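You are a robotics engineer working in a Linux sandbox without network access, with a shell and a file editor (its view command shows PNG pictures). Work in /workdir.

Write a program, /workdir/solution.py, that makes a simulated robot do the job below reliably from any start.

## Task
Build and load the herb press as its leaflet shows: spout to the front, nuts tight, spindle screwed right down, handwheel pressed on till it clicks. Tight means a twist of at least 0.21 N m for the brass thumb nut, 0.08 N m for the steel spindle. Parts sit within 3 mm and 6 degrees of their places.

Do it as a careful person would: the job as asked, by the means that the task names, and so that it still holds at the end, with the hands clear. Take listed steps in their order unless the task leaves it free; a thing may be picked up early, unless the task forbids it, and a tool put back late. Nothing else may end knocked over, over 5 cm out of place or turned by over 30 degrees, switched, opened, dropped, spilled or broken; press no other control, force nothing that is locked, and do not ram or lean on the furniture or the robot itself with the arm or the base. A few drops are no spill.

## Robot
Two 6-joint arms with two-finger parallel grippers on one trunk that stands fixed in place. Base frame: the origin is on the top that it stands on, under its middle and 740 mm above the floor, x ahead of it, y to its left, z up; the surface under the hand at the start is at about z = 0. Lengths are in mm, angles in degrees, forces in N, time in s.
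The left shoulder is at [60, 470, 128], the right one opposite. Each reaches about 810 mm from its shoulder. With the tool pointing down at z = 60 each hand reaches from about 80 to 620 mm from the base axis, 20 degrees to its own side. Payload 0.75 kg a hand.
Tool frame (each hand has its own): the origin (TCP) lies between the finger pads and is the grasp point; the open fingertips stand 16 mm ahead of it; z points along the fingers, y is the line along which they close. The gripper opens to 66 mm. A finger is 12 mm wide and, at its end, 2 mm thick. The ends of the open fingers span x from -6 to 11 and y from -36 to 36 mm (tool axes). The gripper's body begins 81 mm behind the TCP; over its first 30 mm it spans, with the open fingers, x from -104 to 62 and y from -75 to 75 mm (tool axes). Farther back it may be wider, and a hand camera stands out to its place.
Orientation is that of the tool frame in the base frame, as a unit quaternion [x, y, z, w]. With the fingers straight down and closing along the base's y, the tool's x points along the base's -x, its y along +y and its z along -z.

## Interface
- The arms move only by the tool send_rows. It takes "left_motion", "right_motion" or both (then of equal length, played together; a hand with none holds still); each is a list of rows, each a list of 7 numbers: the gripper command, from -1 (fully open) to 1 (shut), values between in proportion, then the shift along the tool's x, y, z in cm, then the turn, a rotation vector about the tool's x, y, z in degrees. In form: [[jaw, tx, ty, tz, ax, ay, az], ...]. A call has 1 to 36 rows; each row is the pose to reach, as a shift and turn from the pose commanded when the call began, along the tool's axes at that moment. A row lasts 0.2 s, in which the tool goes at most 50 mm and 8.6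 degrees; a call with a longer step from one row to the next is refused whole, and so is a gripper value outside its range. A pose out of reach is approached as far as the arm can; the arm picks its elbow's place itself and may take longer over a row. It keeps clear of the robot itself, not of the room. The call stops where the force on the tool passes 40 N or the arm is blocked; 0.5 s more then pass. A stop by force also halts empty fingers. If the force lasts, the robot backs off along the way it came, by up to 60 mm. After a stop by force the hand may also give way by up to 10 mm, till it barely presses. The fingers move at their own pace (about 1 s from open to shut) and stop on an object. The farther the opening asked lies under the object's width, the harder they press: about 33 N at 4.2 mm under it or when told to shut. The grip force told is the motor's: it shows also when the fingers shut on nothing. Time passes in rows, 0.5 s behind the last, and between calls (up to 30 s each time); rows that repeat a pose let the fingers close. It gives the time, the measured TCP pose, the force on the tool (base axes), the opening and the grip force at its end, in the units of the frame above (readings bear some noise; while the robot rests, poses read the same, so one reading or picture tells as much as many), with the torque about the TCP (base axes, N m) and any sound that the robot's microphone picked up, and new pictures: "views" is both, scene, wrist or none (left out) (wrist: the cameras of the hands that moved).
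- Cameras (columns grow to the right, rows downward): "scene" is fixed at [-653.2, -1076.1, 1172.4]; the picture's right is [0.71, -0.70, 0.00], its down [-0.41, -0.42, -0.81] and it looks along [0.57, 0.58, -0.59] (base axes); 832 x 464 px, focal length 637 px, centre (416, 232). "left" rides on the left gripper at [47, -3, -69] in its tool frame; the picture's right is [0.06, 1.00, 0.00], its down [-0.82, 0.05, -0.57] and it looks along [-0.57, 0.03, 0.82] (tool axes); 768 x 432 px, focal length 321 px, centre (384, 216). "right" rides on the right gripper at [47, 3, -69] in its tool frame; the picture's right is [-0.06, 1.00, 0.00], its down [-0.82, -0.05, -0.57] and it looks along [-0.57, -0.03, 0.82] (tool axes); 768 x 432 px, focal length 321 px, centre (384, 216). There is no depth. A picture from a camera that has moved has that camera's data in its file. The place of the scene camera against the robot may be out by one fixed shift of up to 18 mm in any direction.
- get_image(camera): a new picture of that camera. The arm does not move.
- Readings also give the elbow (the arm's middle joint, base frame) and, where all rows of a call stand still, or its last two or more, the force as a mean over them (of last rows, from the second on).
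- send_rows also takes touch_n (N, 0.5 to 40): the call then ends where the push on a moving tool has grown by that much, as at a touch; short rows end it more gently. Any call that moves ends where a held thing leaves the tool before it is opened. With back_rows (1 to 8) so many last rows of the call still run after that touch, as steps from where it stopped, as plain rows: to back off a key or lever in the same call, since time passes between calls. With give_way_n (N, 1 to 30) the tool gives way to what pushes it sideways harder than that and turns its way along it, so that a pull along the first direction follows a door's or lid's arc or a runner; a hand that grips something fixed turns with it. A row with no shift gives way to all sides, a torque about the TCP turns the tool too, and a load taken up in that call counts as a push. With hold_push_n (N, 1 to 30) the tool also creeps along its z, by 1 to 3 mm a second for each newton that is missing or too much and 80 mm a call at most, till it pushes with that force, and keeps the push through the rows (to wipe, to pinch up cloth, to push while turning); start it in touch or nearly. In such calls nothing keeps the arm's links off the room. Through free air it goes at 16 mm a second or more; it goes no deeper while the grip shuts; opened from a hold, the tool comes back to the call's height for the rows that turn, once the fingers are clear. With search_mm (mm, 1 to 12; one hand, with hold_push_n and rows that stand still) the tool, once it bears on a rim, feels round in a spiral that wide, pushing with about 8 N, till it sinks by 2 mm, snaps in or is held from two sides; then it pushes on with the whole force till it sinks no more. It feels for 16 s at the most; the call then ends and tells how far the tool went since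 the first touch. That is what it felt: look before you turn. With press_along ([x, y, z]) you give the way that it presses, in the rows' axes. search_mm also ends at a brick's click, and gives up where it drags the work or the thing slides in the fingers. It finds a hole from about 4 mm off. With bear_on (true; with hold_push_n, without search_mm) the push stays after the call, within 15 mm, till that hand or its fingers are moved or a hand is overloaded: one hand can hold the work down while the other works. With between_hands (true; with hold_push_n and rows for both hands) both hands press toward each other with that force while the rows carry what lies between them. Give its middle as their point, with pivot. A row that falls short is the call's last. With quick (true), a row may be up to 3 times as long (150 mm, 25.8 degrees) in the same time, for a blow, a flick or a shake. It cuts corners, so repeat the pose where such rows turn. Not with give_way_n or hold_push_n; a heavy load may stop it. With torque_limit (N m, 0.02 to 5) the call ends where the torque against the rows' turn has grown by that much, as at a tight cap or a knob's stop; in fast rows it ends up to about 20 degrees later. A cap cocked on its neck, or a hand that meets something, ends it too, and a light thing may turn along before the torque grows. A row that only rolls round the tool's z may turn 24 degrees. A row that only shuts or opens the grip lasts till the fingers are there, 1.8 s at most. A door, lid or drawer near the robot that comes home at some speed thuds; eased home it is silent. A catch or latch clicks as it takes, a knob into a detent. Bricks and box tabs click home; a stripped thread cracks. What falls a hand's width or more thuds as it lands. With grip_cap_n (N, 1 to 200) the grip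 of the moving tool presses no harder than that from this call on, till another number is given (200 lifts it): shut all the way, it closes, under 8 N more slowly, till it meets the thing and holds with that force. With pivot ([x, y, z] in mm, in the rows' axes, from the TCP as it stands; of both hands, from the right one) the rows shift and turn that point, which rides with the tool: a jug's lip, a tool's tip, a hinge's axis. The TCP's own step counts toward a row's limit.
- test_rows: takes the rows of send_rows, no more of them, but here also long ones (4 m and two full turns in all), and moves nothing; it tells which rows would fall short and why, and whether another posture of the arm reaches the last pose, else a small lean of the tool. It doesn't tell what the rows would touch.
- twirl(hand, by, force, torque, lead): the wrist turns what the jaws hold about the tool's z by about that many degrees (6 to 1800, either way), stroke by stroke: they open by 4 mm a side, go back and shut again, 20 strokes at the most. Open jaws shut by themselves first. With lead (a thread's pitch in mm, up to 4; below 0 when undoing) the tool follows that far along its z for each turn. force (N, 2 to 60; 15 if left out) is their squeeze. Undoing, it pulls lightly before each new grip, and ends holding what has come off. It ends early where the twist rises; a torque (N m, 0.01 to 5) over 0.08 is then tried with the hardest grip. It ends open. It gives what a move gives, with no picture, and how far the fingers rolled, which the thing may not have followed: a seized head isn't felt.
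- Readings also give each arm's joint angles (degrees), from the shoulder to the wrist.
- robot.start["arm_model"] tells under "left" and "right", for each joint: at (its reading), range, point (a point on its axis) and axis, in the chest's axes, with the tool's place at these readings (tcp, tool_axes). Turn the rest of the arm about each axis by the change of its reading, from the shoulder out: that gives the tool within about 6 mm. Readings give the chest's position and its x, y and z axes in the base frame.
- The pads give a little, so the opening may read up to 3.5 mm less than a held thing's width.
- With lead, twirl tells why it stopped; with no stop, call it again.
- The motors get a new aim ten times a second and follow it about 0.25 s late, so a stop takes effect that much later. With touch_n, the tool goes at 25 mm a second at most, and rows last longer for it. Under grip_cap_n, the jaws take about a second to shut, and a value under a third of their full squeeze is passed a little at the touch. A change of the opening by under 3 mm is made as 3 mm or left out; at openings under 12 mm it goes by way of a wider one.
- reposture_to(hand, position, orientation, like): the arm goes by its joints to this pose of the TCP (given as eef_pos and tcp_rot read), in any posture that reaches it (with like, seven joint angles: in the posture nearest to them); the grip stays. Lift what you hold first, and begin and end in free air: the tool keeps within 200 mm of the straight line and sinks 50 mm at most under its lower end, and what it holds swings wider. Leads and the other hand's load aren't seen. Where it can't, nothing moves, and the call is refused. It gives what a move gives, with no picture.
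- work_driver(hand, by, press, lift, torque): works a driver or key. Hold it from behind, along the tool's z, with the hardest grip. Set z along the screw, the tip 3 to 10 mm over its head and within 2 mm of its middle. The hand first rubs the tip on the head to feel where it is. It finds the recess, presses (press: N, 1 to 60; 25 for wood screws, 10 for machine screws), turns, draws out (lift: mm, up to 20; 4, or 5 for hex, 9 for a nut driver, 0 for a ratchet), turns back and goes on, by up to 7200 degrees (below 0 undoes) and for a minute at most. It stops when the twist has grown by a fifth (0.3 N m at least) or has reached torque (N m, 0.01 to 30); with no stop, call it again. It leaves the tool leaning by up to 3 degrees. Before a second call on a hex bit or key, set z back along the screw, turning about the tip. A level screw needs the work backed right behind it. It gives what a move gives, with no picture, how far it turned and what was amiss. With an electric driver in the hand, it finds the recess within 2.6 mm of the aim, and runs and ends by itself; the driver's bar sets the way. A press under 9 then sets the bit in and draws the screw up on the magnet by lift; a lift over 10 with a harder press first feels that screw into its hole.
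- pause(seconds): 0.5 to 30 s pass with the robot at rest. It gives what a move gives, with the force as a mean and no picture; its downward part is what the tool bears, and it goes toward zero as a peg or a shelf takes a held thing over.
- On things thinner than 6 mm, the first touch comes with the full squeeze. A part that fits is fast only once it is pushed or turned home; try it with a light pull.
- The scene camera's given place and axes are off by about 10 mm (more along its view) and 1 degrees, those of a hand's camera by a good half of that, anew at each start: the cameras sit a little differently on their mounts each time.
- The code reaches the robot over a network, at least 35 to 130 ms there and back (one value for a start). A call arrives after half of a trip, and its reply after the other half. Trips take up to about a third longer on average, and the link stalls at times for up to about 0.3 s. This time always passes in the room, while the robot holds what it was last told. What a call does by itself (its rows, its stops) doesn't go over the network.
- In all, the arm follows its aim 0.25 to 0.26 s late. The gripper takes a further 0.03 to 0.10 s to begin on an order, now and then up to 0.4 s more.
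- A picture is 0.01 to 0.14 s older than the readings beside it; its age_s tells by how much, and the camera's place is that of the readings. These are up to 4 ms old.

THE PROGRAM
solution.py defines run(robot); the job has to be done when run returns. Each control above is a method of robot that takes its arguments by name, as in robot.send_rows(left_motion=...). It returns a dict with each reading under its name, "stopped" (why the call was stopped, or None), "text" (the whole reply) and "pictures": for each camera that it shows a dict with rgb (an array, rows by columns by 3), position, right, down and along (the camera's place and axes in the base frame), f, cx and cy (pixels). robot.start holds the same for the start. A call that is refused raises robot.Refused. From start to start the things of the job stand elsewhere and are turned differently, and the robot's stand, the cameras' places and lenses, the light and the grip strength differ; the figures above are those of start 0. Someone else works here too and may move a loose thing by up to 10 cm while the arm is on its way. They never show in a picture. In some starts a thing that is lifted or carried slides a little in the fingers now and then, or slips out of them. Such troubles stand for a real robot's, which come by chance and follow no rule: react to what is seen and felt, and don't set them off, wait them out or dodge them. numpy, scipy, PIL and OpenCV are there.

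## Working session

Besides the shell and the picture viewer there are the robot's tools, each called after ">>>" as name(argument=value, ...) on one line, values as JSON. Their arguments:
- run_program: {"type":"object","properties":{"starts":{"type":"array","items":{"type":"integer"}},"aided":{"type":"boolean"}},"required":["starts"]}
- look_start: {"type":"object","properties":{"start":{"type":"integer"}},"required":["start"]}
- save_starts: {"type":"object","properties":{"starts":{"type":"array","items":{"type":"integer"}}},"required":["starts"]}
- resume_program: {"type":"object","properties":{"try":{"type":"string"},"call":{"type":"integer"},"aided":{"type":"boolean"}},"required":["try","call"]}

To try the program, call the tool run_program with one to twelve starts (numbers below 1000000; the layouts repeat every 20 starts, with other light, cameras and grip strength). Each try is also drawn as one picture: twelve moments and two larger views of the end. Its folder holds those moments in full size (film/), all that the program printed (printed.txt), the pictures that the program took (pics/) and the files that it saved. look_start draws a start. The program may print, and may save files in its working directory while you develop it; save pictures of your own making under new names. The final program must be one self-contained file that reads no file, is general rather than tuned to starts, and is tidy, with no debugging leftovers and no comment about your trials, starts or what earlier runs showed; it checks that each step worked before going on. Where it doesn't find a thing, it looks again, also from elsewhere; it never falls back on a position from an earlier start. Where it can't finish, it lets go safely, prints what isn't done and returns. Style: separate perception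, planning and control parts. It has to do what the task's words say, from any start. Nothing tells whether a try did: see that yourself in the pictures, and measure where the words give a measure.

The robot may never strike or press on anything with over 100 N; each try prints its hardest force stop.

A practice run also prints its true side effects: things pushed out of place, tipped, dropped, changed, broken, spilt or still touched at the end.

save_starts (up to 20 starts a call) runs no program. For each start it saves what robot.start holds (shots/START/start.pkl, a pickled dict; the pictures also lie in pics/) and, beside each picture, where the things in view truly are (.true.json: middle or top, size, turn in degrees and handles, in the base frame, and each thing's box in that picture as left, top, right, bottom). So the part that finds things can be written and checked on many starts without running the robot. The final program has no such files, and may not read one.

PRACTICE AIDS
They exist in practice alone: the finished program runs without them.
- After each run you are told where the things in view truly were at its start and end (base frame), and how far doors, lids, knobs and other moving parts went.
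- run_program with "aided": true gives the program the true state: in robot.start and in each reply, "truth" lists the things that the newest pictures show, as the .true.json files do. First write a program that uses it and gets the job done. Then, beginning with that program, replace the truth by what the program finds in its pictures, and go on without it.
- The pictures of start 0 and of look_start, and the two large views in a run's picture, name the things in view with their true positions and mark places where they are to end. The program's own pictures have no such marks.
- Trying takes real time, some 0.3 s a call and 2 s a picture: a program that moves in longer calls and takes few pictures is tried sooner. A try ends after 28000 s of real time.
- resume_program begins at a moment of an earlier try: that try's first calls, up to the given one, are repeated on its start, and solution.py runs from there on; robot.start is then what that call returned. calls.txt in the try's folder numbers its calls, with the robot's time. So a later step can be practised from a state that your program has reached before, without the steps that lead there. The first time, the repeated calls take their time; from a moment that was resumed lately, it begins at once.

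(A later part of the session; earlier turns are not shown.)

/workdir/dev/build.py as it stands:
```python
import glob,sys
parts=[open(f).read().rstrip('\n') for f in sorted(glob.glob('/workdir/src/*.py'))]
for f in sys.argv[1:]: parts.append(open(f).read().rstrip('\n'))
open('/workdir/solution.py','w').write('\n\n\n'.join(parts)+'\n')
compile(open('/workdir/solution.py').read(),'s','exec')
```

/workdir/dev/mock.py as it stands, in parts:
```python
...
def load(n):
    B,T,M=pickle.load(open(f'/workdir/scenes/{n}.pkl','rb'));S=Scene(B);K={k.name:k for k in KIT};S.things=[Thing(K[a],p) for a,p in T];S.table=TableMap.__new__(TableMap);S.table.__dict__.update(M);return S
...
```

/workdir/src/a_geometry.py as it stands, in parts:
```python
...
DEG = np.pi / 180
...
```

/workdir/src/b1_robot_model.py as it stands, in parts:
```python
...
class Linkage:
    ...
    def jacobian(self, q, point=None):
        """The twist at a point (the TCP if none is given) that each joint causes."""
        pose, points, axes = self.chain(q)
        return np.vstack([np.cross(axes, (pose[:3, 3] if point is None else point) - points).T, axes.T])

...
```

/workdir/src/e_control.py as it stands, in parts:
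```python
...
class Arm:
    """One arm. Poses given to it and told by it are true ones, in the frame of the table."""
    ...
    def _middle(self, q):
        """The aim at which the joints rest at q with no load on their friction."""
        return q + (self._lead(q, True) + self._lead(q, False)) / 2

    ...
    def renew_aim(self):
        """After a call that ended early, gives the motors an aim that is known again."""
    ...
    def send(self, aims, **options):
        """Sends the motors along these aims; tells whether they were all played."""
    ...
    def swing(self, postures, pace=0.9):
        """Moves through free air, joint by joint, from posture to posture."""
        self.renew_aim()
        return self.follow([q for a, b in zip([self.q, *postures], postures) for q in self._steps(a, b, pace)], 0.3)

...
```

```bash
cd /workdir; cut -c1-230 runs/017_start15/trace.txt | tail -62
```

```text
base [352.7 -50.1 0.0] [0.0]
   drip pan [-82.7 -229.5 0.0][0.0 0.0 84.6]
   crossbeam [-225.0 -63.4 0.0][0.0 0.0 41.2]
   cylinder [-105.0 -32.8 0.0][0.0 0.0 0.0]
   sieve [-14.5 278.1 22.0][0.0 0.0 0.0]
   handwheel [-216.0 172.9 0.0][0.0 0.0 0.0]
   herb bag [110.4 -81.9 0.0][0.0 0.0 0.0]
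   herb bag [109.5 -171.2 0.0][0.0 0.0 0.0]
   divider [-13.3 198.0 22.0][0.0 0.0 0.0]
   ram [99.5 -263.5 0.0][0.0 0.0 0.0]
   pillar [123.8 224.0 10.0][0.0 0.0 0.0]
   pillar [122.2 280.8 10.0][0.0 0.0 0.0]
   thumb nut [58.3 236.7 10.0][0.0 0.0 0.0]
   thumb nut [57.3 286.7 10.0][0.0 0.0 0.0]
   spindle [66.8 182.7 10.0][0.0 0.0 0.0]
==== #41 t=50.4 drip pan
#41 t=50.4 PICK drip pan right 0 True [-82.7 -229.5 0.0][0.0 0.0 84.6]
  #45 pic18 0.54/96 [1.9 0.9 0.1]     locate drip pan 0.05/233 None
  #48 pic19 0.61/515 [0.1 0.2 0.3]  #51 pic20 0.59/657 [-0.0 0.5 0.3]  find 2 [(np.float64(0.63), '[-45.7 -267.1 0.0][0.0 0.0 75.6]', ' err[-0.3 0.7 0.0] true[-48 -278 10] tilt 0 yaw -10.0')]
==== #51 t=None drip pan
#51 t=None PICK drip pan right 0 True [-45.7 -267.1 0.0][0.0 0.0 75.6]
  #54 pic21 0.46/129 [-0.2 0.3 0.5]     locate drip pan 0.51/251 [-45.0 -265.9 -0.8][-0.2 -0.1 75.8] err[0.4 1.9 -0.8] true[-48 -278 10] tilt 0 yaw -10.0
  #55 align True off [-0.1 0.1 0.0 -0.1 0.0 0.3] h5.9 [36 5 122 3 52 -126]
  #56 pic22 0.55/83 [-0.2 -0.3 -0.5]     locate drip pan 0.47/228 [-45.0 -265.9 -1.1][-0.2 -0.1 75.8] err[0.4 1.9 -1.1] true[-48 -278 10] tilt 0 yaw -10.0
  #56 align True off [-0.3 -0.1 0.0 -0.2 0.0 0.4] h5.6 [36 5 122 3 52 -126]
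  #57 align True off [-0.5 -0.1 0.0 -0.2 0.0 0.3] h4.3 
  #59 dip to 11.6 short -0.1 xy [-0.1 0.3] F [-0.4, 0.4, 1.1]
  #60 gripped gap 2.7 [0.2 0.0 -0.1 -0.0 -0.2 -0.0]
   #61 send_rows {} STOP stopped in row 4 (right hand): the held thing left the tool; the commanded pose is now the measured one
  #65 pic23 0.64/112 [0.1 0.1 0.1]  #68 pic24 0.63/628 [0.1 0.3 0.1]  find 2 [(np.float64(0.62), '[-43.6 -265.8 0.0][0.0 0.0 75.5]', ' err[-0.2 -0.0 -0.0] true[-46 -276 10] tilt 0 yaw -11.0')]
==== #68 t=None drip pan
#68 t=None PICK drip pan right 0 True [-43.6 -265.8 0.0][0.0 0.0 75.5]
  #71 pic25 0.48/132 [0.1 0.3 0.3]     locate drip pan 0.50/264 [-42.8 -264.5 -0.9][-0.2 -0.1 75.5] err[0.6 1.4 -0.9] true[-46 -276 10] tilt 0 yaw -11.0
  #72 align True off [0.3 0.2 0.0 -0.0 0.1 0.2] h5.1 [36 5 122 3 53 -126]
  #73 pic26 0.55/84 [-0.1 -0.2 -0.4]     locate drip pan 0.46/228 [-42.8 -264.4 -1.3][-0.1 -0.1 75.5] err[0.5 1.4 -1.3] true[-46 -276 10] tilt 0 yaw -11.0
  #73 align True off [0.2 -0.1 0.0 -0.1 0.1 0.2] h5.1 [36 5 122 3 53 -126]
  #74 align True off [-0.1 -0.2 0.0 0.1 -0.0 0.0] h4.0 
  #77 dip to 11.3 short -0.8 xy [-0.8 0.3] F [0.0, -0.6, 0.9]
  #78 gripped gap 2.7 [0.9 0.0 -0.8 0.0 0.1 0.0]
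  #80 pic27 0.46/104 [-0.0 0.0 0.1]     hold True 0.48/145 0.45/145 [0.6 -0.3 -0.7 0.6 -0.1 0.2] [-43.3 -263.1 24.8][0.0 -0.5 75.0]  err[0.0 1.7 -1.3] true[-46 -275 36] tilt 0 yaw -11.0
   #81 send_rows {} STOP heard: thud | stopped in row 7 (right hand): the held thing left the tool; the commanded pose is now the measured one
  #85 pic28 0.59/276 [0.1 0.0 0.1]  #88 pic29 0.62/597 [0.0 0.3 0.1]  find 2 [(np.float64(0.62), '[-44.9 -262.4 0.0][0.0 0.0 77.3]', ' err[-0.3 0.4 0.0] true[-47 -273 10] tilt 0 yaw -12.0')]
==== #88 t=None sieve
Traceback (most recent call last):
  File "solution.py", line 2153, in run
    try: _run(_Robot(robot))
         ~~~~^^^^^^^^^^^^^^^
  File "solution.py", line 2068, in run
    fit_part(worker, step)
    ~~~~~~~~^^^^^^^^^^^^^^
  File "solution.py", line 2108, in g
    r=f(*a,**k)
  File "solution.py", line 2021, in fit_part
    place = place_of(scene, step)
  File "solution.py", line 2014, in place_of
    under = scene.in_press(step.on)
  File "solution.py", line 1272, in in_press
    return [thing for thing in self.fitted if thing.kind is kind][-1]
           ~~~~~~~~~~~~~~~~~~~~~~~~~~~~~~~~~~~~~~~~~~~~~~~~~~~~~~^^^^
IndexError: list index out of range

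end 88 None 160 38
```

```bash
cd /workdir; sed -n '16,400p' runs/017_start2/trace.txt | cut -c1-200 | grep -v "^Trace\|^  File\|^    " | awk '/==== .* ram/{p=1} p' | head -150
```

```text
==== #208 t=None ram
#208 t=None PICK ram right 16 True [111.5 -108.3 0.0][0.0 0.0 0.0]
  #211 pic54 0.42/127      locate ram 0.59/162 [111.4 -108.6 -0.4][0.1 -0.1 -0.0] err[-0.5 0.3 -0.4] true[112 -109 15] tilt 0
  #212 align True off [0.8 0.0 0.0 -0.2 0.1 0.1] h5.8 [44 38 68 4 58 -4]
  #213 pic55 0.35/112      locate ram 0.54/155 [111.4 -108.8 -0.5][0.1 -0.1 -0.0] err[-0.6 0.1 -0.5] true[112 -109 15] tilt 0
  #213 align True off [0.8 0.2 0.0 -0.2 0.1 0.1] h5.9 [44 38 68 4 58 -4]
  #214 align True off [0.2 0.3 0.0 -0.1 0.1 0.1] h5.3 
  #216 dip to 19.6 short -4.8 xy [-2.3 -2.1] F [-3.0, -1.8, 0.0]
  #217 gripped gap 16.9 [-4.5 0.0 -3.7 0.0 -0.7 0.0]
  #219 pic56 0.43/113 [0.0 -0.2 -0.1]     hold True 0.63/97 0.63/97 [-4.6 -0.1 -3.6 0.1 -1.3 -0.2] [110.7 -109.9 24.1][-0.0 0.1 45.1]  err[-0.3 0.1 -0.9] true[111 -110 40] tilt 1
  #221 pic57 0.61/428 [-0.5 -0.7 -0.3]     hold True 0.68/97 0.68/97 [-4.6 -0.1 -3.6 0.1 -1.4 -0.2] [-4.8 2.4 136.7][-0.6 -0.9 15.7]  err[0.0 0.2 -0.3] true[-5 2 152] tilt 1
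  #224 align True off [-1.1 -0.6 0.0 -0.3 0.2 0.1] h3.9 [64 46 41 -7 83 46]
  #225 pic58 0.61/396 [0.2 -0.0 0.3]     slid? False 0.70/97 0.70/97  err[-0.5 -0.1 -0.9] true[-1 1 102] tilt 1
  #233 align True off [0.2 -0.1 0.0 -0.4 0.1 -0.2] h10.3 
  #234 dip to 77.0 short -6.4 xy [-0.9 -1.8] F [-2.6, -5.3, -3.0]
  #237 dip to 69.0 short -0.3 xy [-1.0 -1.4] F [-2.7, -3.5, -0.7]
  #240 pic59 0.62/445 [-0.1 -0.1 -0.0]     locate ram 0.58/116 [-2.1 0.1 68.3][0.4 0.0 15.0] err[0.0 0.1 0.3] true[-2 0 83] tilt 0
==== #240 t=None pillar
#240 t=None PICK pillar left 0 True [118.7 217.5 10.0][0.0 0.0 0.0]
  #244 pic60 0.49/197 [-0.4 -0.5 0.1]     locate pillar 0.58/210 [117.2 216.6 9.2][0.0 -0.1 0.0] err[0.2 -0.5 -0.8] true[117 217 59] tilt 0
  #245 align True off [-0.9 0.5 0.0 0.2 0.1 -0.4] h5.2 [-28 22 79 3 79 4]
  #246 pic61 0.42/157      locate pillar 0.54/211 [117.3 216.5 9.0][0.1 -0.2 0.0] err[0.3 -0.7 -1.0] true[117 217 59] tilt 0
  #246 align True off [-1.1 0.7 0.0 0.1 0.1 -0.4] h5.4 [-28 22 79 3 79 4]
  #247 align True off [-0.3 0.5 0.0 -0.1 -0.2 -0.3] h3.3 
  #249 dip to 86.9 short -2.4 xy [-1.9 1.4] F [-1.1, 2.0, 0.6]
  #250 gripped gap 16.6 [-2.8 0.0 -2.4 0.0 -0.4 0.0]
  #252 pic62 0.45/190 [0.0 -0.1 0.1]     hold True 0.54/178 0.55/177 [-3.6 0.3 -2.6 -0.0 -0.3 -0.0] [117.4 216.0 52.6][0.5 -0.3 -30.0]  err[-0.1 -0.3 -1.4] true[118 216 103] tilt 0
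  #254 pic63 0.56/507 [-0.1 0.0 -0.1]     hold True 0.62/179 0.62/179 [-3.7 0.3 -3.0 -0.2 -0.8 -0.0] [-0.8 73.1 196.7][-0.4 0.4 -45.0]  err[-0.1 -0.5 -1.3] true[-1 74 247] tilt 1
  #255 align True off [-0.5 -0.5 0.0 0.1 0.2 -0.1] h2.9 [-51 21 61 2 100 -5]
  #256 pic64 0.50/392 [0.2 -0.0 0.0]     slid? False 0.58/179 0.58/179  err[0.6 -0.3 -1.5] true[-1 72 195] tilt 0
  #258 align True off [-0.2 -0.3 0.0 0.1 0.2 -0.3] h3.3 
  #259 dip to 136.5 short -0.1 xy [0.5 -1.0] F [0.7, -0.6, 0.0]
  #260 dip to 116.4 short 3.7 xy [0.2 0.4] F [3.2, -5.5, 1.4]
  #261 dip to 100.2 short -0.6 xy [-0.1 0.2] F [1.0, -0.8, 0.5]
  #262 dip to 79.6 short 0.4 xy [0.2 0.4] F [0.7, -1.9, 1.4]
  #263 dip to 60.0 short 0.8 xy [-0.0 0.4] F [0.4, -0.8, 1.5]
  #264 dip to 40.8 short -0.1 xy [-0.3 0.3] F [0.9, -0.6, 1.5]
  #265 dip to 20.8 short -0.1 xy [-0.1 0.3] F [1.1, -0.7, 1.4]
  #266 dip to 14.0 short -0.4 xy [-0.2 0.3] F [1.0, -1.3, 2.1]
  #269 pic65 0.62/337 [-0.0 0.0 -0.2]     locate pillar 0.48/142 [6.8 66.9 12.4][-3.9 2.9 -45.0] err[3.5 -3.6 -1.8] true[0 73 63] tilt 0
==== #269 t=None pillar
#269 t=None PICK pillar left 25 True [117.1 274.5 10.0][0.0 0.0 0.0]
  #272 pic66 0.00/0      locate pillar 0.73/125 [116.4 274.0 9.4][-0.1 -0.1 -0.0] err[0.3 -0.1 -0.6] true[116 274 59] tilt 0
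  #273 align True off [-1.0 0.7 0.0 0.0 0.3 0.1] h3.9 [-22 3 110 6 43 -9]
  #274 pic67 0.00/0      locate pillar 0.70/162 [116.8 274.0 9.4][-0.3 -0.0 -0.0] err[0.6 -0.1 -0.6] true[116 274 59] tilt 0
  #274 align True off [-1.2 0.7 0.0 0.1 0.5 0.1] h3.9 [-22 3 110 6 43 -9]
  #275 align True off [-0.3 -0.1 0.0 -0.1 0.1 0.1] h1.8 
  #276 dip to 89.6 short 0.1 xy [0.1 0.4] F [0.4, -0.2, 0.7]
  #277 gripped gap 16.6 [0.3 0.0 -0.1 0.0 0.2 0.0]
  #279 pic68 0.00/0      hold True 0.72/187 0.72/187 [-0.7 -0.2 -0.2 0.1 -0.4 -0.2] [118.1 272.8 56.9][-1.0 0.5 -14.5]  err[0.3 -0.7 -0.2] true[117 274 106] tilt 1
  #281 pic69 0.00/0      hold True 0.71/186 0.72/184 [-0.1 0.2 1.2 -0.1 -0.8 0.3] [-1.2 -73.4 197.1][-0.8 0.1 -60.6]  err[0.2 -0.3 0.1] true[-2 -73 246] tilt 0
  #282 align True off [-0.8 -0.1 0.0 -0.1 -0.2 0.1] h3.6 [-60 29 50 2 77 0]
  #283 pic70 0.00/0      slid? False 0.73/184 0.73/183  err[-0.1 -0.6 0.1] true[-1 -71 194] tilt 0
  #292 align False off [1.1 -1.0 0.0 -0.3 -0.2 0.1] h3.9 
  #293 dip to 136.5 short -1.2 xy [0.2 0.2] F [-1.9, 4.5, -1.6]
  #294 dip to 115.3 short 3.1 xy [0.3 -0.7] F [3.4, -4.8, 1.6]
  #295 dip to 98.4 short 3.5 xy [0.3 -0.8] F [2.9, -5.2, 1.3]
  #297 dip to 81.9 short 1.6 xy [0.3 -0.5] F [0.3, -0.7, 1.2]
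  #298 dip to 63.5 short 2.6 xy [0.3 -0.6] F [0.4, -0.4, -0.3]
  #299 dip to 46.1 short 2.6 xy [-0.0 -0.3] F [0.0, -1.5, 1.0]
  #300 dip to 28.7 short 2.8 xy [0.4 0.1] F [0.7, -1.0, 0.9]
  #304 dip to 14.0 short 0.5 xy [0.2 -0.3] F [-2.4, 1.2, 4.2]
  #307 pic71 0.54/81 [-0.2 -0.0 -0.2]     locate pillar 0.69/88 [0.3 -72.4 12.9][-0.4 0.4 -60.0] err[1.0 -0.1 -1.1] true[-1 -72 63] tilt 0
==== #307 t=None crossbeam
#307 t=None PICK crossbeam left 16 True [-164.3 -5.5 0.0][0.0 0.0 75.9]
  #310 pic72 0.40/138      locate crossbeam 0.67/359 [-164.5 -6.1 -0.3][-0.2 -0.4 75.9] err[-0.6 -0.1 -0.3] true[-164 -6 9] tilt 0 yaw 166.0
  #311 align True off [1.3 -0.7 0.0 -0.0 0.2 0.3] h5.1 [-70 18 104 -10 45 42]
  #312 pic73 0.32/61      locate crossbeam 0.65/322 [-164.4 -5.8 -0.5][-0.3 -0.5 76.0] err[-0.4 0.1 -0.5] true[-164 -6 9] tilt 0 yaw 166.0
  #312 align True off [1.2 -0.9 0.0 -0.1 0.3 0.2] h5.2 [-70 18 104 -10 45 42]
  #321 align True off [0.1 -0.4 0.0 0.1 0.2 -0.0] h16.9 
   #325 send_rows {} STOP stops so far: 1, the hardest at 41 N | stopped in row 1 (left hand): the force on the tool passed its limit at 41 N (the readings are from after the stop); the commanded pose
  #325 dip to 8.6 short 16.5 xy [1.8 -4.1] F [0.4, 1.4, 4.0]
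  #332 pic74 0.49/366 [0.3 0.1 0.0]  #336 pic75 0.49/93 [0.1 0.2 -0.1]  find 2 [(np.float64(0.69), '[-147.8 -12.7 0.0][0.0 0.0 75.5]', ' err[0.2 0.3 0.0] true[-148 -13 9] tilt 0 yaw 166.0')]
==== #336 t=None crossbeam
#336 t=None PICK crossbeam left 8 True [-147.8 -12.7 0.0][0.0 0.0 75.5]
  #339 pic76 0.40/65      locate crossbeam 0.62/322 [-147.6 -12.7 -0.4][-0.3 -0.3 75.6] err[0.4 0.2 -0.4] true[-148 -13 9] tilt 0 yaw 166.0
  #344 align True off [0.3 -0.7 0.0 -0.2 -0.2 -0.0] h4.8 [-71 23 95 -2 55 37]
  #345 pic77 0.26/39      locate crossbeam 0.60/311 [-147.5 -13.5 -0.3][-0.4 -0.5 75.5] err[-0.6 -0.6 -0.3] true[-147 -13 9] tilt 0 yaw 165.0
  #345 align True off [0.2 0.1 0.0 -0.3 -0.1 0.1] h4.7 [-71 23 95 -2 55 37]
  #348 align True off [0.2 -0.9 0.0 -0.1 0.1 0.2] h16.2 
   #352 send_rows {} STOP stops so far: 2, the hardest at 41 N | stopped in row 1 (left hand): the force on the tool passed its limit at 41 N (the readings are from after the stop); the commanded pose
  #352 dip to 8.1 short 15.8 xy [1.4 -4.7] F [-0.9, 1.7, 3.6]
  #359 pic78 0.52/401 [0.0 -0.1 -0.1]  #363 pic79 0.54/107 [-0.1 0.0 0.0]  find 2 [(np.float64(0.69), '[-148.1 -15.9 0.0][0.0 0.0 76.0]', ' err[-0.1 0.1 -0.0] true[-148 -16 9] tilt 0 yaw 166.0')]
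==== #363 t=None crossbeam
#363 t=None PICK crossbeam left 8 True [-148.1 -15.9 0.0][0.0 0.0 76.0]
  #366 pic80 0.40/79      locate crossbeam 0.62/334 [-148.2 -16.0 -0.5][-0.2 -0.4 76.1] err[-0.3 -0.0 -0.5] true[-148 -16 9] tilt 0 yaw 166.0
  #367 align True off [-0.9 -0.2 0.0 -0.1 -0.1 -0.1] h1.0 [-71 24 94 -2 56 36]
  #368 pic81 0.23/33      locate crossbeam 0.60/305 [-148.5 -15.9 -0.5][-0.3 -0.5 76.2] err[-0.6 0.1 -0.5] true[-148 -16 9] tilt 0 yaw 166.0
  #369 align True off [0.2 -0.3 0.0 0.0 0.0 0.2] h2.7 [-71 24 94 -2 56 36]
  #370 align True off [0.7 -0.9 0.0 0.3 0.4 0.1] h15.9 
   #374 send_rows {} STOP stops so far: 3, the hardest at 41 N | stopped in row 1 (left hand): the force on the tool passed its limit at 40 N (the readings are from after the stop); the commanded pose
  #374 dip to 7.9 short 16.0 xy [1.7 -4.4] F [0.3, 1.6, 3.9]
  #381 pic82 0.52/404 [0.1 -0.0 -0.0]  #385 pic83 0.54/104 [0.0 0.1 0.0]  find 2 [(np.float64(0.69), '[-149.3 -17.1 0.0][0.0 0.0 76.2]', ' err[-0.3 -0.1 0.0] true[-149 -17 9] tilt 0 yaw 166.0')]
==== #385 t=None thumb nut
#385 t=None PICK thumb nut left -3 True [50.9 279.5 10.0][0.0 0.0 0.0]
  #388 pic84 0.00/0      locate thumb nut 0.57/171 [50.7 279.6 10.6][0.0 -0.0 0.0] err[-0.3 -0.4 0.1] true[51 280 18] tilt 0
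  #389 align True off [0.5 0.7 0.0 -0.0 -0.2 0.2] h3.1 [-23 14 109 1 60 -21]
  #390 pic85 0.00/0      locate thumb nut 0.57/171 [50.4 279.7 10.9][-0.0 -0.0 0.0] err[-0.6 -0.3 0.4] true[51 280 18] tilt 0
  #390 align True off [0.9 0.6 0.0 -0.0 -0.2 0.2] h2.9 [-23 14 109 1 60 -21]
  #395 align True off [0.5 -0.0 0.0 -0.1 -0.2 -0.1] h2.8 
  #396 dip to 18.9 short 0.1 xy [-0.1 0.0] F [-2.1, 1.2, 0.6]
  #397 gripped gap 27.0 [-0.1 0.0 0.1 0.0 0.0 0.0]
  #399 pic86 0.00/0      hold True 0.40/165 0.40/163 [-0.5 -0.0 0.3 0.0 -1.1 0.0] [49.8 279.7 37.6][-0.9 0.1 0.0]  err[-0.3 -0.3 0.1] true[50 280 45] tilt 0
  #401 pic87 0.63/321 [0.1 0.0 -0.0]     hold True 0.31/164 0.33/159 [-1.7 0.1 0.5 -0.0 -1.6 -0.0] [-2.8 68.2 197.1][-0.3 0.2 -45.1]  err[1.1 -0.7 -0.4] true[-4 69 205] tilt 1
  #402 align True off [-0.4 0.5 0.0 0.1 0.0 -0.2] h3.0 [-51 23 71 2 92 -5]
  #403 pic88 0.65/248 [0.0 -0.2 -0.0]     slid? False 0.32/164 0.37/160  err[0.5 -0.6 0.0] true[-1 73 152] tilt 1
  #405 align True off [-0.1 0.2 0.0 -0.1 -0.0 -0.0] h2.9 
  #408 dip to 141.5 short 0.4 xy [0.4 0.5] F [-0.4, 0.4, 0.4]
  #410 dip to 138.5 short -1.4 xy [0.5 -0.7] F [-1.1, 0.6, -0.6]
   #411 twirl {'hand': 'left', 'by': 1800, 'force': 25, 'torque': 0.294, 'lead': 1.25}  stops so far: 3, the hardest at 41 N | fingers rolled: 1060.0 | strokes: 7
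   #412 twirl {'hand': 'left', 'by': 1800, 'force': 25, 'torque': 0.294, 'lead': 1.25}  stops so far: 3, the hardest at 41 N | fingers rolled: 684.0 | strokes: 6
   #413 twirl {'hand': 'left', 'by': 1800, 'force': 25, 'torque': 0.294, 'lead': 1.25} STOP stops so far: 3, the hardest at 41 N | fingers rolled: 247.0 | strokes: 4 | stopped: it turns too hard, or t
   #414 twirl {'hand': 'left', 'by': 1800, 'force': 25, 'torque': 0.294, 'lead': 1.25} STOP stops so far: 3, the hardest at 41 N | fingers rolled: 120.0 | strokes: 5 | stopped: the twist at the wrist 
  #418 pic89 0.59/338 [-0.1 -0.1 -0.2]     locate thumb nut 0.39/171 [0.4 72.0 128.6][-0.2 -0.7 -45.0] err[0.4 -0.1 -0.9] true[0 72 137] tilt 0
==== #418 t=None thumb nut
#418 t=None PICK thumb nut left 8 False [52.4 229.5 10.0][0.0 0.0 0.0]
  #421 pic90 0.51/163 [-0.1 -0.2 0.2]     locate thumb nut 0.64/174 [51.9 229.4 10.5][0.0 -0.1 -0.0] err[-0.1 -0.6 0.0] true[52 230 18] tilt 0
  #422 align True off [0.8 0.6 0.0 0.2 0.2 0.3] h5.9 [-26 14 109 -6 55 69]
  #423 pic91 0.44/131 [0.1 -0.0 -0.0]     locate thumb nut 0.58/174 [52.0 229.5 10.8][0.1 -0.1 -0.0] err[0.0 -0.5 0.3] true[52 230 18] tilt 0
  #423 align True off [0.8 0.4 0.0 0.1 0.0 0.3] h5.6 [-26 14 109 -6 55 69]
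  #429 align False off [0.8 0.8 0.0 -0.0 -0.1 -0.1] h3.5 
  #431 dip to 18.8 short -0.2 xy [0.9 1.0] F [0.5, 0.1, 0.2]
  #432 gripped gap 27.0 [-1.1 0.0 -0.1 0.0 0.0 0.0]
  #434 pic92 0.50/86 [0.0 -0.1 0.0]     hold True 0.49/163 0.51/161 [-1.8 0.1 0.4 -0.1 -1.8 0.1] [52.0 227.5 37.0][0.3 1.9 -89.7]  err[0.0 -1.2 -0.5] true[52 229 45] tilt 1
   #435 send_rows {} STOP stops so far: 3, the hardest at 41 N | stopped in row 4 (left hand): the held thing left the tool; the commanded pose is now the measured one
  #439 pic93 0.68/72 [0.3 -0.2 0.3]  #442 pic94 0.57/189 [-0.3 -0.5 0.2]  find 2 [(np.float64(0.61), '[48.5 228.0 10.0][0.0 0.0 0.0]', ' err[0.5 -1.0 -0.5] true[48 229 18] tilt 0')]
==== #442 t=None thumb nut
#442 t=None PICK thumb nut left 8 False [48.5 228.0 10.0][0.0 0.0 0.0]
  #445 pic95 0.00/0      locate thumb nut 0.61/174 [47.6 228.3 10.7][-0.1 0.1 0.0] err[-0.4 -0.7 0.2] true[48 229 18] tilt 0
  #448 align True off [-0.5 -0.5 0.0 0.0 0.1 0.2] h5.8 [-28 11 113 -3 50 36]
  #449 pic96 0.00/0      locate thumb nut 0.58/174 [47.6 228.5 10.9][-0.2 0.1 0.0] err[-0.4 -0.5 0.4] true[48 229 18] tilt 0
  #449 align True off [-0.4 -0.7 0.0 -0.0 0.1 0.2] h5.6 [-28 11 113 -3 50 36]
  #452 align True off [-0.1 0.5 0.0 0.1 0.0 0.3] h4.2 
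  #454 dip to 19.0 short -0.3 xy [0.3 -0.1] F [-0.8, -0.5, 0.4]
  #455 gripped gap 26.6 [0.2 0.0 -0.3 0.0 0.0 0.0]
  #457 pic97 0.00/0      hold True 0.48/163 0.50/161 [-0.6 0.0 0.4 0.1 -1.5 -0.1] [47.9 227.3 35.8][-0.9 1.7 -59.3]  err[-0.3 -0.5 0.3] true[48 228 43] tilt 0
  #460 pic98 0.00/0      hold True 0.38/161 0.40/160 [-0.7 0.0 0.9 0.1 0.3 -0.1] [-140.0 -111.2 47.7][-1.4 -1.3 -150.2]  err[-0.1 -0.4 -0.8] true[-140 -111 56] tilt 2
  #461 align True off [-0.9 -0.1 0.0 0.2 0.1 -0.5] h5.2 [-71 46 57 -6 75 82]
  #465 dip to -1.5 short 0.9 xy [-0.8 -0.2] F [-0.7, 2.1, 3.9]
#467 t=824.8 PICK thumb nut right 0 True [-135.5 -112.4 0.0][0.0 0.0 -150.0]
  #472 pic99 0.45/178 [0.7 -0.2 0.3]     locate thumb nut 0.57/172 [-135.7 -112.3 0.4][-0.0 -0.0 -150.0] err[0.3 -0.3 -0.1] true[-136 -112 8] tilt 0
  #475 align True off [1.8 0.2 0.0 -0.0 -0.4 0.2] h3.4 [68 23 96 3 60 5]
  #476 pic100 0.48/107 [0.1 0.1 0.3]     locate thumb nut 0.54/172 [-135.7 -112.1 0.7][-0.0 -0.1 -150.0] err[0.3 -0.1 0.2] true[-136 -112 8] tilt 0
  #478 align True off [0.5 0.8 0.0 0.1 -0.1 -0.2] h3.6 [68 23 96 4 60 5]
  #485 align True off [0.2 0.3 0.0 -0.1 -0.0 0.2] h4.0 
  #486 dip to 8.7 short 0.1 xy [0.3 1.0] F [-0.1, -0.7, -0.1]
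  #487 gripped gap 26.6 [1.0 0.0 0.1 0.0 0.1 0.0]
  #489 pic101 0.50/104 [0.0 -0.2 -0.2]     hold True 0.40/162 0.41/160 [-0.1 0.0 1.2 -0.1 0.1 -0.0] [-135.1 -111.1 26.6][0.1 0.0 60.6]  err[0.9 0.9 -0.9] true[-136 -112 35] tilt 0
  #491 pic102 0.69/270 [-0.3 0.2 -0.3]     hold True 0.36/162 0.30/161 [-0.8 -0.0 1.7 -0.1 -1.0 -0.0] [1.9 -70.5 195.1][-1.3 -2.3 59.8]  err[0.7 1.2 -1.4] true[1 -72 204] tilt 2
  #492 align True off [-1.2 0.2 0.0 -0.0 -0.2 0.2] h3.2 [56 39 43 3 99 -7]
```

```bash
cd /workdir; grep -A1 "twirl" runs/017_start2/trace.txt | cut -c1-600 | sed "s/{'hand': //; s/'force': 25, 'torque': 0.294, 'lead': 1.25}//; s/stops so far: 3, the hardest at 41 N//"; grep -n "twirl" runs/017_start2/calls.txt | cut -c1-200
```

```text
   #411 twirl 'left', 'by': 1800,    | fingers rolled: 1060.0 | strokes: 7
     tool [-0.7 72.7 140.8][-4.2 4.7 -22.2] 41.8 q [-51 25 72 2 90 152]
   #412 twirl 'left', 'by': 1800,    | fingers rolled: 684.0 | strokes: 6
     tool [-0.5 72.4 125.9][-3.7 5.0 -28.2] 38.2 q [-51 25 74 3 87 158]
   #413 twirl 'left', 'by': 1800,  STOP  | fingers rolled: 247.0 | strokes: 4 | stopped: it turns too hard, or the strokes slip, at about 0.25 N m
     tool [-1.2 72.8 120.4][-3.7 5.8 73.1] 33.5 q [-51 26 75 3 87 56]
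   #414 twirl 'left', 'by': 1800,  STOP  | fingers rolled: 120.0 | strokes: 5 | stopped: the twist at the wrist rose to the torque asked for
     tool [-1.4 73.3 116.2][-3.0 5.1 100.1] 31.7 q [-51 25 76 3 85 29]
--
   #499 twirl 'right', 'by': 1800,    | fingers rolled: 700.0 | strokes: 5
     tool [-2.4 -71.3 129.4][-1.6 -1.8 82.2] 65.9 q [56 40 48 4 94 151]
   #500 twirl 'right', 'by': 1800,    | fingers rolled: 405.0 | strokes: 7
     tool [-0.8 -72.2 117.9][-1.2 -1.0 85.7] 33.5 q [56 39 52 4 91 147]
   #501 twirl 'right', 'by': 1800,    | fingers rolled: 421.0 | strokes: 7
     tool [-0.1 -70.9 120.3][-1.4 -0.5 89.8] 28.1 q [55 39 51 5 91 143]
   #502 twirl 'right', 'by': 1800,    | fingers rolled: 910.0 | strokes: 6
     tool [-0.4 -70.1 106.6][-1.8 -0.7 82.7] 51.8 q [55 40 53 5 89 150]
   #503 twirl 'right', 'by': 1800,    | fingers rolled: 540.0 | strokes: 5
     tool [-0.2 -72.9 91.6][-1.9 -1.0 59.0] 65.9 q [55 40 56 5 86 173]
   #504 twirl 'right', 'by': 1800,    | fingers rolled: 700.0 | strokes: 7
     tool [0.0 -71.6 96.6][-2.1 -0.7 71.0] 47.9 q [55 40 55 5 87 161]
411:411 624.7 s twirl
412:412 684.4 s twirl
413:413 721.9 s twirl
414:414 755.7 s twirl
499:499 930.8 s twirl
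500:500 996.9 s twirl
501:501 1059.5 s twirl
502:502 1128.9 s twirl
503:503 1192.3 s twirl
504:504 1262.5 s twirl
```

```bash
cd /workdir; grep -E "====|dip|STOP|gripped|align False|twirl" runs/017_start1/trace.txt | cut -c1-170 | grep -v "dip to .* short -\?[0-1]\.. xy \[-\?0.. -\?0..\]" | head -90
```

```text
==== #41 t=49.5 drip pan
==== #50 t=None drip pan
  #63 dip to 12.7 short 3.0 xy [-1.0 2.8] F [0.2, -2.2, 13.2]
  #64 gripped gap 2.9 [0.1 0.0 3.0 0.0 0.2 0.0]
==== #88 t=None sieve
  #98 dip to 28.9 short 0.4 xy [-0.3 1.0] F [0.4, 0.0, 0.9]
  #99 gripped gap 59.0 [-0.7 0.0 0.4 0.0 0.2 0.0]
==== #117 t=None cylinder
  #127 gripped gap 50.1 [0.3 0.0 0.0 0.0 0.1 0.0]
==== #142 t=None herb bag
  #152 gripped gap 41.6 [-0.2 0.0 -0.2 0.0 0.2 0.0]
  #164 dip to 77.0 short 0.2 xy [-1.5 0.4] F [-0.5, -0.8, -0.5]
  #165 dip to 76.5 short 0.5 xy [-1.4 0.4] F [-2.1, -3.4, -0.7]
==== #168 t=None divider
  #180 gripped gap 42.7 [-1.2 0.0 -0.0 0.0 0.2 0.0]
==== #193 t=None herb bag
  #202 dip to 12.2 short -1.5 xy [-1.2 -1.4] F [-2.4, -1.3, -0.4]
  #203 gripped gap 41.9 [-1.9 0.0 -1.5 0.0 -0.0 0.0]
==== #220 t=None ram
  #229 dip to 19.8 short -1.1 xy [-0.2 1.7] F [-1.9, 3.5, -0.3]
  #230 gripped gap 17.0 [-1.7 0.0 -0.7 0.0 -0.2 0.0]
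  #243 align False off [-1.2 0.6 0.0 0.2 0.2 0.1] h4.4 
  #246 dip to 77.0 short -2.4 xy [-1.1 0.4] F [-1.7, 1.9, -1.0]
  #248 dip to 69.0 short -0.2 xy [-1.0 1.7] F [-1.1, 1.4, -0.3]
==== #251 t=None pillar
  #260 dip to 86.6 short -0.8 xy [-0.6 1.1] F [-1.6, 0.0, 0.4]
  #261 gripped gap 16.8 [-1.1 0.0 -0.8 0.0 -0.1 0.0]
  #280 dip to 117.4 short 3.3 xy [-0.7 0.5] F [3.3, -4.8, 1.4]
  #281 dip to 100.7 short 3.3 xy [-0.9 0.9] F [3.4, -4.8, 1.9]
  #282 dip to 84.1 short 3.5 xy [-0.9 0.7] F [3.4, -6.1, 1.1]
  #284 dip to 67.6 short 3.3 xy [-0.6 0.1] F [1.0, -2.7, 1.0]
  #286 dip to 50.8 short 3.6 xy [-0.1 -0.1] F [-0.5, -1.3, 0.9]
  #290 dip to 16.0 short 5.3 xy [0.4 -0.6] F [0.3, -2.9, 2.2]
  #298 dip to 116.6 short 3.7 xy [-0.9 0.4] F [3.8, -4.2, 2.4]
  #299 dip to 100.3 short 3.4 xy [-0.8 0.4] F [2.6, -4.0, 0.9]
  #300 dip to 83.7 short 3.9 xy [-0.6 0.1] F [2.0, -4.4, 0.3]
  #301 dip to 67.7 short 2.5 xy [-0.6 0.6] F [-1.5, 2.7, 0.1]
  #303 dip to 50.2 short 2.4 xy [-0.3 0.1] F [0.3, 0.2, 0.9]
  #305 dip to 32.6 short 2.2 xy [-0.4 0.1] F [0.4, 0.2, 1.4]
  #307 dip to 14.8 short 2.3 xy [-0.1 0.1] F [1.1, -1.3, 0.7]
==== #313 t=None pillar
  #323 gripped gap 16.6 [-1.3 0.0 -0.4 0.0 -0.2 0.0]
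  #337 align False off [2.0 -0.5 0.0 -0.1 -0.3 -0.1] h9.7 
  #340 dip to 136.5 short -3.2 xy [-0.3 0.1] F [-1.0, 3.8, -2.1]
  #341 dip to 113.3 short 3.7 xy [-0.4 -0.5] F [3.3, -4.8, 0.7]
  #344 dip to 75.2 short 3.3 xy [-0.2 -0.6] F [0.3, -0.3, 0.5]
  #345 dip to 58.6 short 3.7 xy [0.0 -0.5] F [0.8, -0.4, 0.8]
  #349 dip to 23.0 short 2.6 xy [0.2 -0.4] F [0.2, -0.3, 0.4]
==== #356 t=None crossbeam
   #376 send_rows {} STOP stops so far: 1, the hardest at 40 N | stopped in row 1 (right hand): the force on the tool passed its limit at 40 N (the readings are from afte
  #377 dip to 9.2 short 16.2 xy [1.0 4.1] F [0.6, -1.0, 3.6]
==== #387 t=None crossbeam
   #408 send_rows {} STOP stops so far: 2, the hardest at 41 N | stopped in row 1 (right hand): the force on the tool passed its limit at 41 N (the readings are from afte
  #409 dip to 9.5 short 16.0 xy [1.2 4.5] F [-0.4, -0.9, 4.7]
==== #419 t=None crossbeam
  #433 dip to 9.7 short 15.3 xy [2.4 6.5] F [-3.3, -12.9, 38.3]
==== #442 t=None thumb nut
  #462 dip to 18.9 short -1.9 xy [-1.5 0.7] F [-1.4, 0.3, 0.5]
  #463 gripped gap 26.6 [-1.4 0.0 -2.0 0.0 -0.4 0.0]
   #477 twirl {'hand': 'left', 'by': 1800, 'force': 25, 'torque': 0.294, 'lead': 1.25}  stops so far: 2, the hardest at 41 N | fingers rolled: 1011.0 | strokes: 7
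   #478 twirl {'hand': 'left', 'by': 1800, 'force': 25, 'torque': 0.294, 'lead': 1.25}  stops so far: 2, the hardest at 41 N | fingers rolled: 502.0 | strokes: 7
   #479 twirl {'hand': 'left', 'by': 1800, 'force': 25, 'torque': 0.294, 'lead': 1.25}  stops so far: 2, the hardest at 41 N | fingers rolled: 900.0 | strokes: 6
   #480 twirl {'hand': 'left', 'by': 1800, 'force': 25, 'torque': 0.294, 'lead': 1.25}  stops so far: 2, the hardest at 41 N | fingers rolled: 444.0 | strokes: 7
   #481 twirl {'hand': 'left', 'by': 1800, 'force': 25, 'torque': 0.294, 'lead': 1.25}  stops so far: 2, the hardest at 41 N | fingers rolled: 595.0 | strokes: 7
   #482 twirl {'hand': 'left', 'by': 1800, 'force': 25, 'torque': 0.294, 'lead': 1.25}  stops so far: 2, the hardest at 41 N | fingers rolled: 612.0 | strokes: 8
==== #486 t=None thumb nut
  #500 gripped gap 26.6 [-0.3 0.0 -0.5 0.0 0.1 0.0]
  #510 dip to -1.5 short 0.6 xy [-1.3 1.7] F [-1.1, 1.4, 5.8]
  #531 dip to 7.5 short 17.9 xy [1.1 4.7] F [-0.3, -1.9, -0.8]
==== #540 t=None thumb nut
  #559 align False off [-1.0 -0.3 -0.0 0.1 0.3 0.0] h45.7 
  #563 dip to 7.8 short 18.5 xy [0.6 3.6] F [-1.1, -2.8, 0.1]
==== #572 t=None thumb nut
  #591 dip to 8.0 short 17.9 xy [0.6 3.8] F [-0.5, -2.8, -0.2]
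==== #600 t=None spindle
```

```bash
cd /workdir; cat > dev/aims.py <<'E'
import pickle,sys,numpy as np
A=pickle.load(open(f'/workdir/runs/{sys.argv[1]}/aims.pkl','rb'));D=np.pi/180
f=lambda a:' '.join(f'{x:5.2f}' for x in a/D)
for a,b in zip(sys.argv[2::2],sys.argv[3::2]):
  print('call  n | aim change | joint change | aim-q at end')
  for n,side,(aim0,q0),aims,q,r in A:
    if int(a)<=n<=int(b): print(n,side[0],len(aims),'|',f(aims[-1]-aim0),'|',f(q-q0),'|',f(aims[-1]-q),'' if r else 'X')
E
python3 dev/aims.py 017_start2 211 217 221 237 ; python3 dev/aims.py 017_start1 327 340
```

```text
call  n | aim change | joint change | aim-q at end
212 r 4 |  0.07  0.86  3.01  0.28 -4.52 -0.31 |  0.02  0.51  3.02  0.20 -4.39 -0.31 |  0.18 -0.69  0.47  0.11 -0.69 -0.12 
214 r 4 | -0.02  1.07  1.39  0.03 -2.41  0.17 |  0.02  0.94  1.51  0.08 -2.52 -0.02 |  0.14 -0.56  0.35  0.06 -0.58  0.06 
215 r 3 |  0.00  0.37  0.00  0.00  0.00  0.00 |  0.01  0.02  0.73  0.03 -0.68 -0.01 |  0.13 -0.21 -0.38  0.03  0.10  0.07 
216 r 1 |  0.00  0.14  0.00  0.00  0.00 -0.00 | -0.00  0.55  0.03 -0.00  0.48  0.02 |  0.14 -0.62 -0.41  0.03 -0.37  0.05 
217 r 2 |  0.00  0.00  0.00  0.00  0.00  0.00 | -0.02  0.04 -0.08  0.09  0.08 -0.01 |  0.16 -0.66 -0.33 -0.06 -0.46  0.07 
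call  n | aim change | joint change | aim-q at end
222 r 8 | -0.19 -1.81 14.75  0.08 -11.26  2.19 | -0.23 -1.04 12.26  0.19 -9.97  2.09 | -0.18 -0.54 -0.18 -0.26 -0.21  0.13 
223 r 1 |  0.00 -1.84  0.00  0.00  0.00  0.00 | -0.01 -0.06 -0.53  0.00  0.61  0.12 | -0.17 -2.32  0.35 -0.26 -0.82  0.01 
224 r 7 | -0.03  0.99 -0.80  0.05  0.42 -0.08 | -0.15  0.01 -0.03 -0.13  0.05 -0.11 | -0.05 -1.34 -0.41 -0.08 -0.45  0.04 
226 r 7 | -0.01  0.01  0.15 -0.03 -0.26  0.08 | -0.10  0.02 -0.56  0.02 -0.37 -0.00 |  0.03 -1.35  0.29 -0.14 -0.34  0.12 
227 r 1 |  0.00 -1.07  0.00  0.00  0.00  0.00 | -0.01  0.01  0.17  0.00 -0.04  0.00 |  0.04 -2.43  0.13 -0.14 -0.30  0.12 
228 r 7 |  0.03  1.06  0.40 -0.05 -0.05  0.08 |  0.03 -0.00  1.24 -0.10 -0.45  0.19 |  0.04 -1.37 -0.72 -0.08  0.10  0.01 
229 r 1 |  0.00 -1.14  0.00  0.00  0.00  0.00 | -0.01 -0.01 -0.44  0.10  0.57  0.01 |  0.05 -2.50 -0.27 -0.19 -0.47  0.00 
230 r 7 |  0.02  1.09 -0.34  0.01  0.22 -0.03 |  0.03 -0.02 -0.13 -0.20 -0.23  0.01 |  0.04 -1.39 -0.48  0.02 -0.02 -0.04 
231 r 7 |  0.01 -0.02 -0.02  0.06  0.03 -0.04 |  0.02 -0.04  0.09  0.11  0.27 -0.17 |  0.03 -1.38 -0.59 -0.02 -0.25  0.10 
232 r 7 | -0.00 -0.04 -0.07  0.00 -0.11  0.06 | -0.01  0.03  0.84  0.17 -0.93  0.07 |  0.05 -1.44 -1.50 -0.19  0.56  0.09 
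233 r 7 |  0.01  0.03 -0.40 -0.09  0.40  0.02 |  0.00 -0.06 -2.18 -0.19  1.70 -0.01 |  0.05 -1.35  0.27 -0.09 -0.74  0.12 
234 r 7 |  0.00  2.28  0.00  0.00  0.00  0.00 | -0.01  1.51  1.09  0.09 -0.63 -0.00 |  0.06 -0.58 -0.82 -0.18 -0.11  0.12 
235 r 2 |  0.00  0.21  0.00  0.00  0.00  0.00 |  0.01  0.12 -0.09 -0.07 -0.01  0.01 |  0.05 -0.49 -0.72 -0.11 -0.10  0.12 
236 r 1 | -0.00  0.09  0.00 -0.00 -0.00  0.00 | -0.00  0.01  0.00  0.00 -0.00  0.00 |  0.05 -0.41 -0.73 -0.11 -0.10  0.12 
237 r 1 | -0.00  0.08 -0.00  0.00  0.00 -0.00 |  0.00  0.10  0.02  0.09 -0.05  0.00 |  0.04 -0.42 -0.75 -0.20 -0.05  0.11 
call  n | aim change | joint change | aim-q at end
328 l 8 |  0.03 -7.12 20.74  0.37 -15.63 -0.90 | -0.00 -5.97 20.89  0.71 -15.61 -1.13 |  0.11 -1.92 -0.47 -0.04 -0.27 -0.35 
330 l 7 |  0.03  0.63 -0.28 -0.11  0.07  0.04 |  0.06 -0.07  0.40 -0.10 -0.21 -0.37 |  0.08 -1.22 -1.15 -0.05  0.01  0.06 
331 l 7 |  0.05 -0.07 -0.34  0.01  0.04  0.11 |  0.03 -0.05 -0.64  0.00  0.27  0.08 |  0.10 -1.24 -0.86 -0.04 -0.22  0.09 
332 l 7 |  0.03 -0.05  0.01  0.01 -0.11  0.07 | -0.01 -0.00 -0.00  0.20 -0.37 -0.08 |  0.14 -1.29 -0.84 -0.23  0.05  0.23 
333 l 7 |  0.04 -0.00  0.01 -0.10  0.10  0.11 |  0.05 -0.04  0.09 -0.21 -0.14  0.17 |  0.12 -1.25 -0.92 -0.11  0.28  0.17 
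334 l 7 |  0.01 -0.04 -0.04  0.02  0.17  0.02 |  0.01 -0.05 -0.08 -0.10  0.24  0.09 |  0.12 -1.24 -0.88  0.01  0.22  0.10 
335 l 7 |  0.01 -0.05  0.00  0.08  0.04 -0.03 |  0.08 -0.04 -0.09 -0.07  0.62  0.23 |  0.05 -1.26 -0.79  0.16 -0.36 -0.16 
336 l 1 |  0.00  1.05  0.00  0.00  0.00  0.00 |  0.03  0.02 -0.07 -0.00 -0.49 -0.01 |  0.02 -0.23 -0.72  0.16  0.13 -0.15 
337 l 7 | -0.04 -0.98  0.05  0.12 -0.30 -0.16 | -0.04 -0.01  0.04  0.38 -0.25 -0.11 |  0.02 -1.20 -0.71 -0.10  0.08 -0.21 
338 l 7 |  0.00  2.02  0.00  0.00  0.00  0.00 | -0.10  1.14  0.15 -0.11 -0.16 -0.12 |  0.11 -0.31 -0.86  0.01  0.25 -0.09 
339 l 1 |  0.00  0.16  0.00  0.00  0.00  0.00 |  0.01 -0.00  0.09  0.02 -0.10 -0.08 |  0.10 -0.14 -0.95 -0.00  0.35 -0.01 
340 l 1 |  0.00  0.13  0.00 -0.00  0.00  0.00 | -0.03  0.41 -0.14 -0.01  0.57  0.09 |  0.13 -0.42 -0.81  0.01 -0.22 -0.11 
```

```bash
cd /workdir; cat > dev/x_t.py <<'E'
import pickle
def run(robot):
    arm=Arm(robot,'right');L=[]
    f=lambda a:' '.join(f'{x:5.2f}' for x in a/DEG)
    def rec(tag,a0,q0):
        r=arm.reply;F=np.r_[r['right_force'],np.array(r['right_moment'])*1000]
        tau=arm.linkage.jacobian(arm.q).T@F/1000
        L.append((tag,a0,q0,arm.aim.copy(),arm.q.copy(),tau))
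        open('trace.txt','a').write(f"{tag:10s}|{f(arm.aim-a0)}|{f(arm.q-q0)}|{f(arm.aim-arm.q)}|{f(tau*DEG)}\n")
    def rows(tag,d,n,rest=2):
        a0,q0=arm.aim.copy(),arm.q.copy()
        arm.send([a0+np.array(d)*DEG*(k+1)/n for k in range(n)]+[a0+np.array(d)*DEG]*rest);rec(tag,a0,q0)
    def rep(tag,d):
        a0,q0=arm.aim.copy(),arm.q.copy()
        arm.aim=a0+np.array(d)*DEG;arm.aim_known=False;arm.renew_aim();rec(tag,a0,q0)
    arm.swing([np.array([50,10,90,0,80,46])*DEG])
    for Q in ([64,30,41,-7,83,46],[55,20,70,-7,83,46]):
        arm.swing([np.array(Q)*DEG])
        rep('rep0',[0]*6)
        def centre():
            a0,q0=arm.aim.copy(),arm.q.copy()
            m=arm._middle(np.array(Q)*DEG)
            arm.send([m+s*arm.SHAKE*1.5 for s in (-1.5,-1.5,1.2,1.2,-0.9,-.9,0.65,.65,-0.4,-.4,0.2,.2,0,0)]);rec('centre',a0,q0)
        for n in (1,8):
            centre()
            for d in (-1.2,2.4,-2.4,2.4): rows(f'rows{n}',[0,d,0,0,0,0],n)
        centre()
        for d in (-1.2,2.4,-2.4,2.4): rep('rep',[0,d,0,0,0,0])
        centre()
        for d in (.3,)*5+(-.3,)*8: rows('elbow',[0,0,d,0,0,0],1)
    pickle.dump(L,open('L.pkl','wb'))
E
python3 dev/build.py dev/x_t.py
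```

```text
(no output)
```

>>> run_program(starts=[2], aided=true)

```text
start 2: the program ran to its end; ended at 93 s after 65 calls; force stops 0; side effects: none; picture: runs/018_start2/film.png
truly, at the start (base frame, mm): drip pan middle [250.0, -125.0, 10.0], turned 26.0 degrees; brass sieve middle [329.0, 321.0, 27.0], turned -89.0 degrees; perforated cylinder middle [463.0, 43.0, 30.0], turned -40.0 degrees; herb bag middle [467.0, -159.0, 10.0], turned -123.0 degrees; white divider middle [331.0, 241.0, 25.0], turned -89.0 degrees; herb bag middle [399.0, -289.0, 10.0], turned 134.0 degrees; steel ram middle [462.0, -59.0, 15.0], turned -113.0 degrees; black pillar middle [466.0, 324.0, 59.0], turned -89.0 degrees; black pillar middle [467.0, 267.0, 59.0], turned -89.0 degrees; blue crossbeam middle [186.0, 44.0, 9.0], turned 166.0 degrees; brass thumb nut middle [401.0, 330.0, 18.0], turned -89.0 degrees; brass thumb nut middle [402.0, 280.0, 18.0], turned -89.0 degrees; steel spindle middle [411.0, 226.0, 47.0], turned -89.0 degrees; red handwheel middle [214.0, 151.0, 9.0], turned 165.0 degrees; wooden parts board middle [392.0, 277.0, 20.0], turned -89.0 degrees; green sprayer middle [280.0, -405.0, 46.0], turned -59.0 degrees
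truly, at the end (base frame, mm): drip pan middle [250.0, -125.0, 10.0], turned 26.0 degrees; brass sieve middle [329.0, 321.0, 27.0], turned -89.0 degrees; perforated cylinder middle [463.0, 43.0, 30.0], turned -40.0 degrees; herb bag middle [467.0, -159.0, 10.0], turned -123.0 degrees; white divider middle [331.0, 241.0, 25.0], turned -89.0 degrees; herb bag middle [399.0, -289.0, 10.0], turned 134.0 degrees; steel ram middle [462.0, -59.0, 15.0], turned -113.0 degrees; black pillar middle [466.0, 324.0, 59.0], turned -89.0 degrees; black pillar middle [467.0, 267.0, 59.0], turned -89.0 degrees; blue crossbeam middle [186.0, 44.0, 9.0], turned 166.0 degrees; brass thumb nut middle [401.0, 330.0, 18.0], turned -89.0 degrees; brass thumb nut middle [402.0, 280.0, 18.0], turned -89.0 degrees; steel spindle middle [411.0, 226.0, 47.0], turned -89.0 degrees; red handwheel middle [214.0, 151.0, 9.0], turned 165.0 degrees; press leaflet middle [629.0, 53.0, 133.0], turned -93.0 degrees; wooden parts board middle [392.0, 277.0, 20.0], turned -89.0 degrees
```

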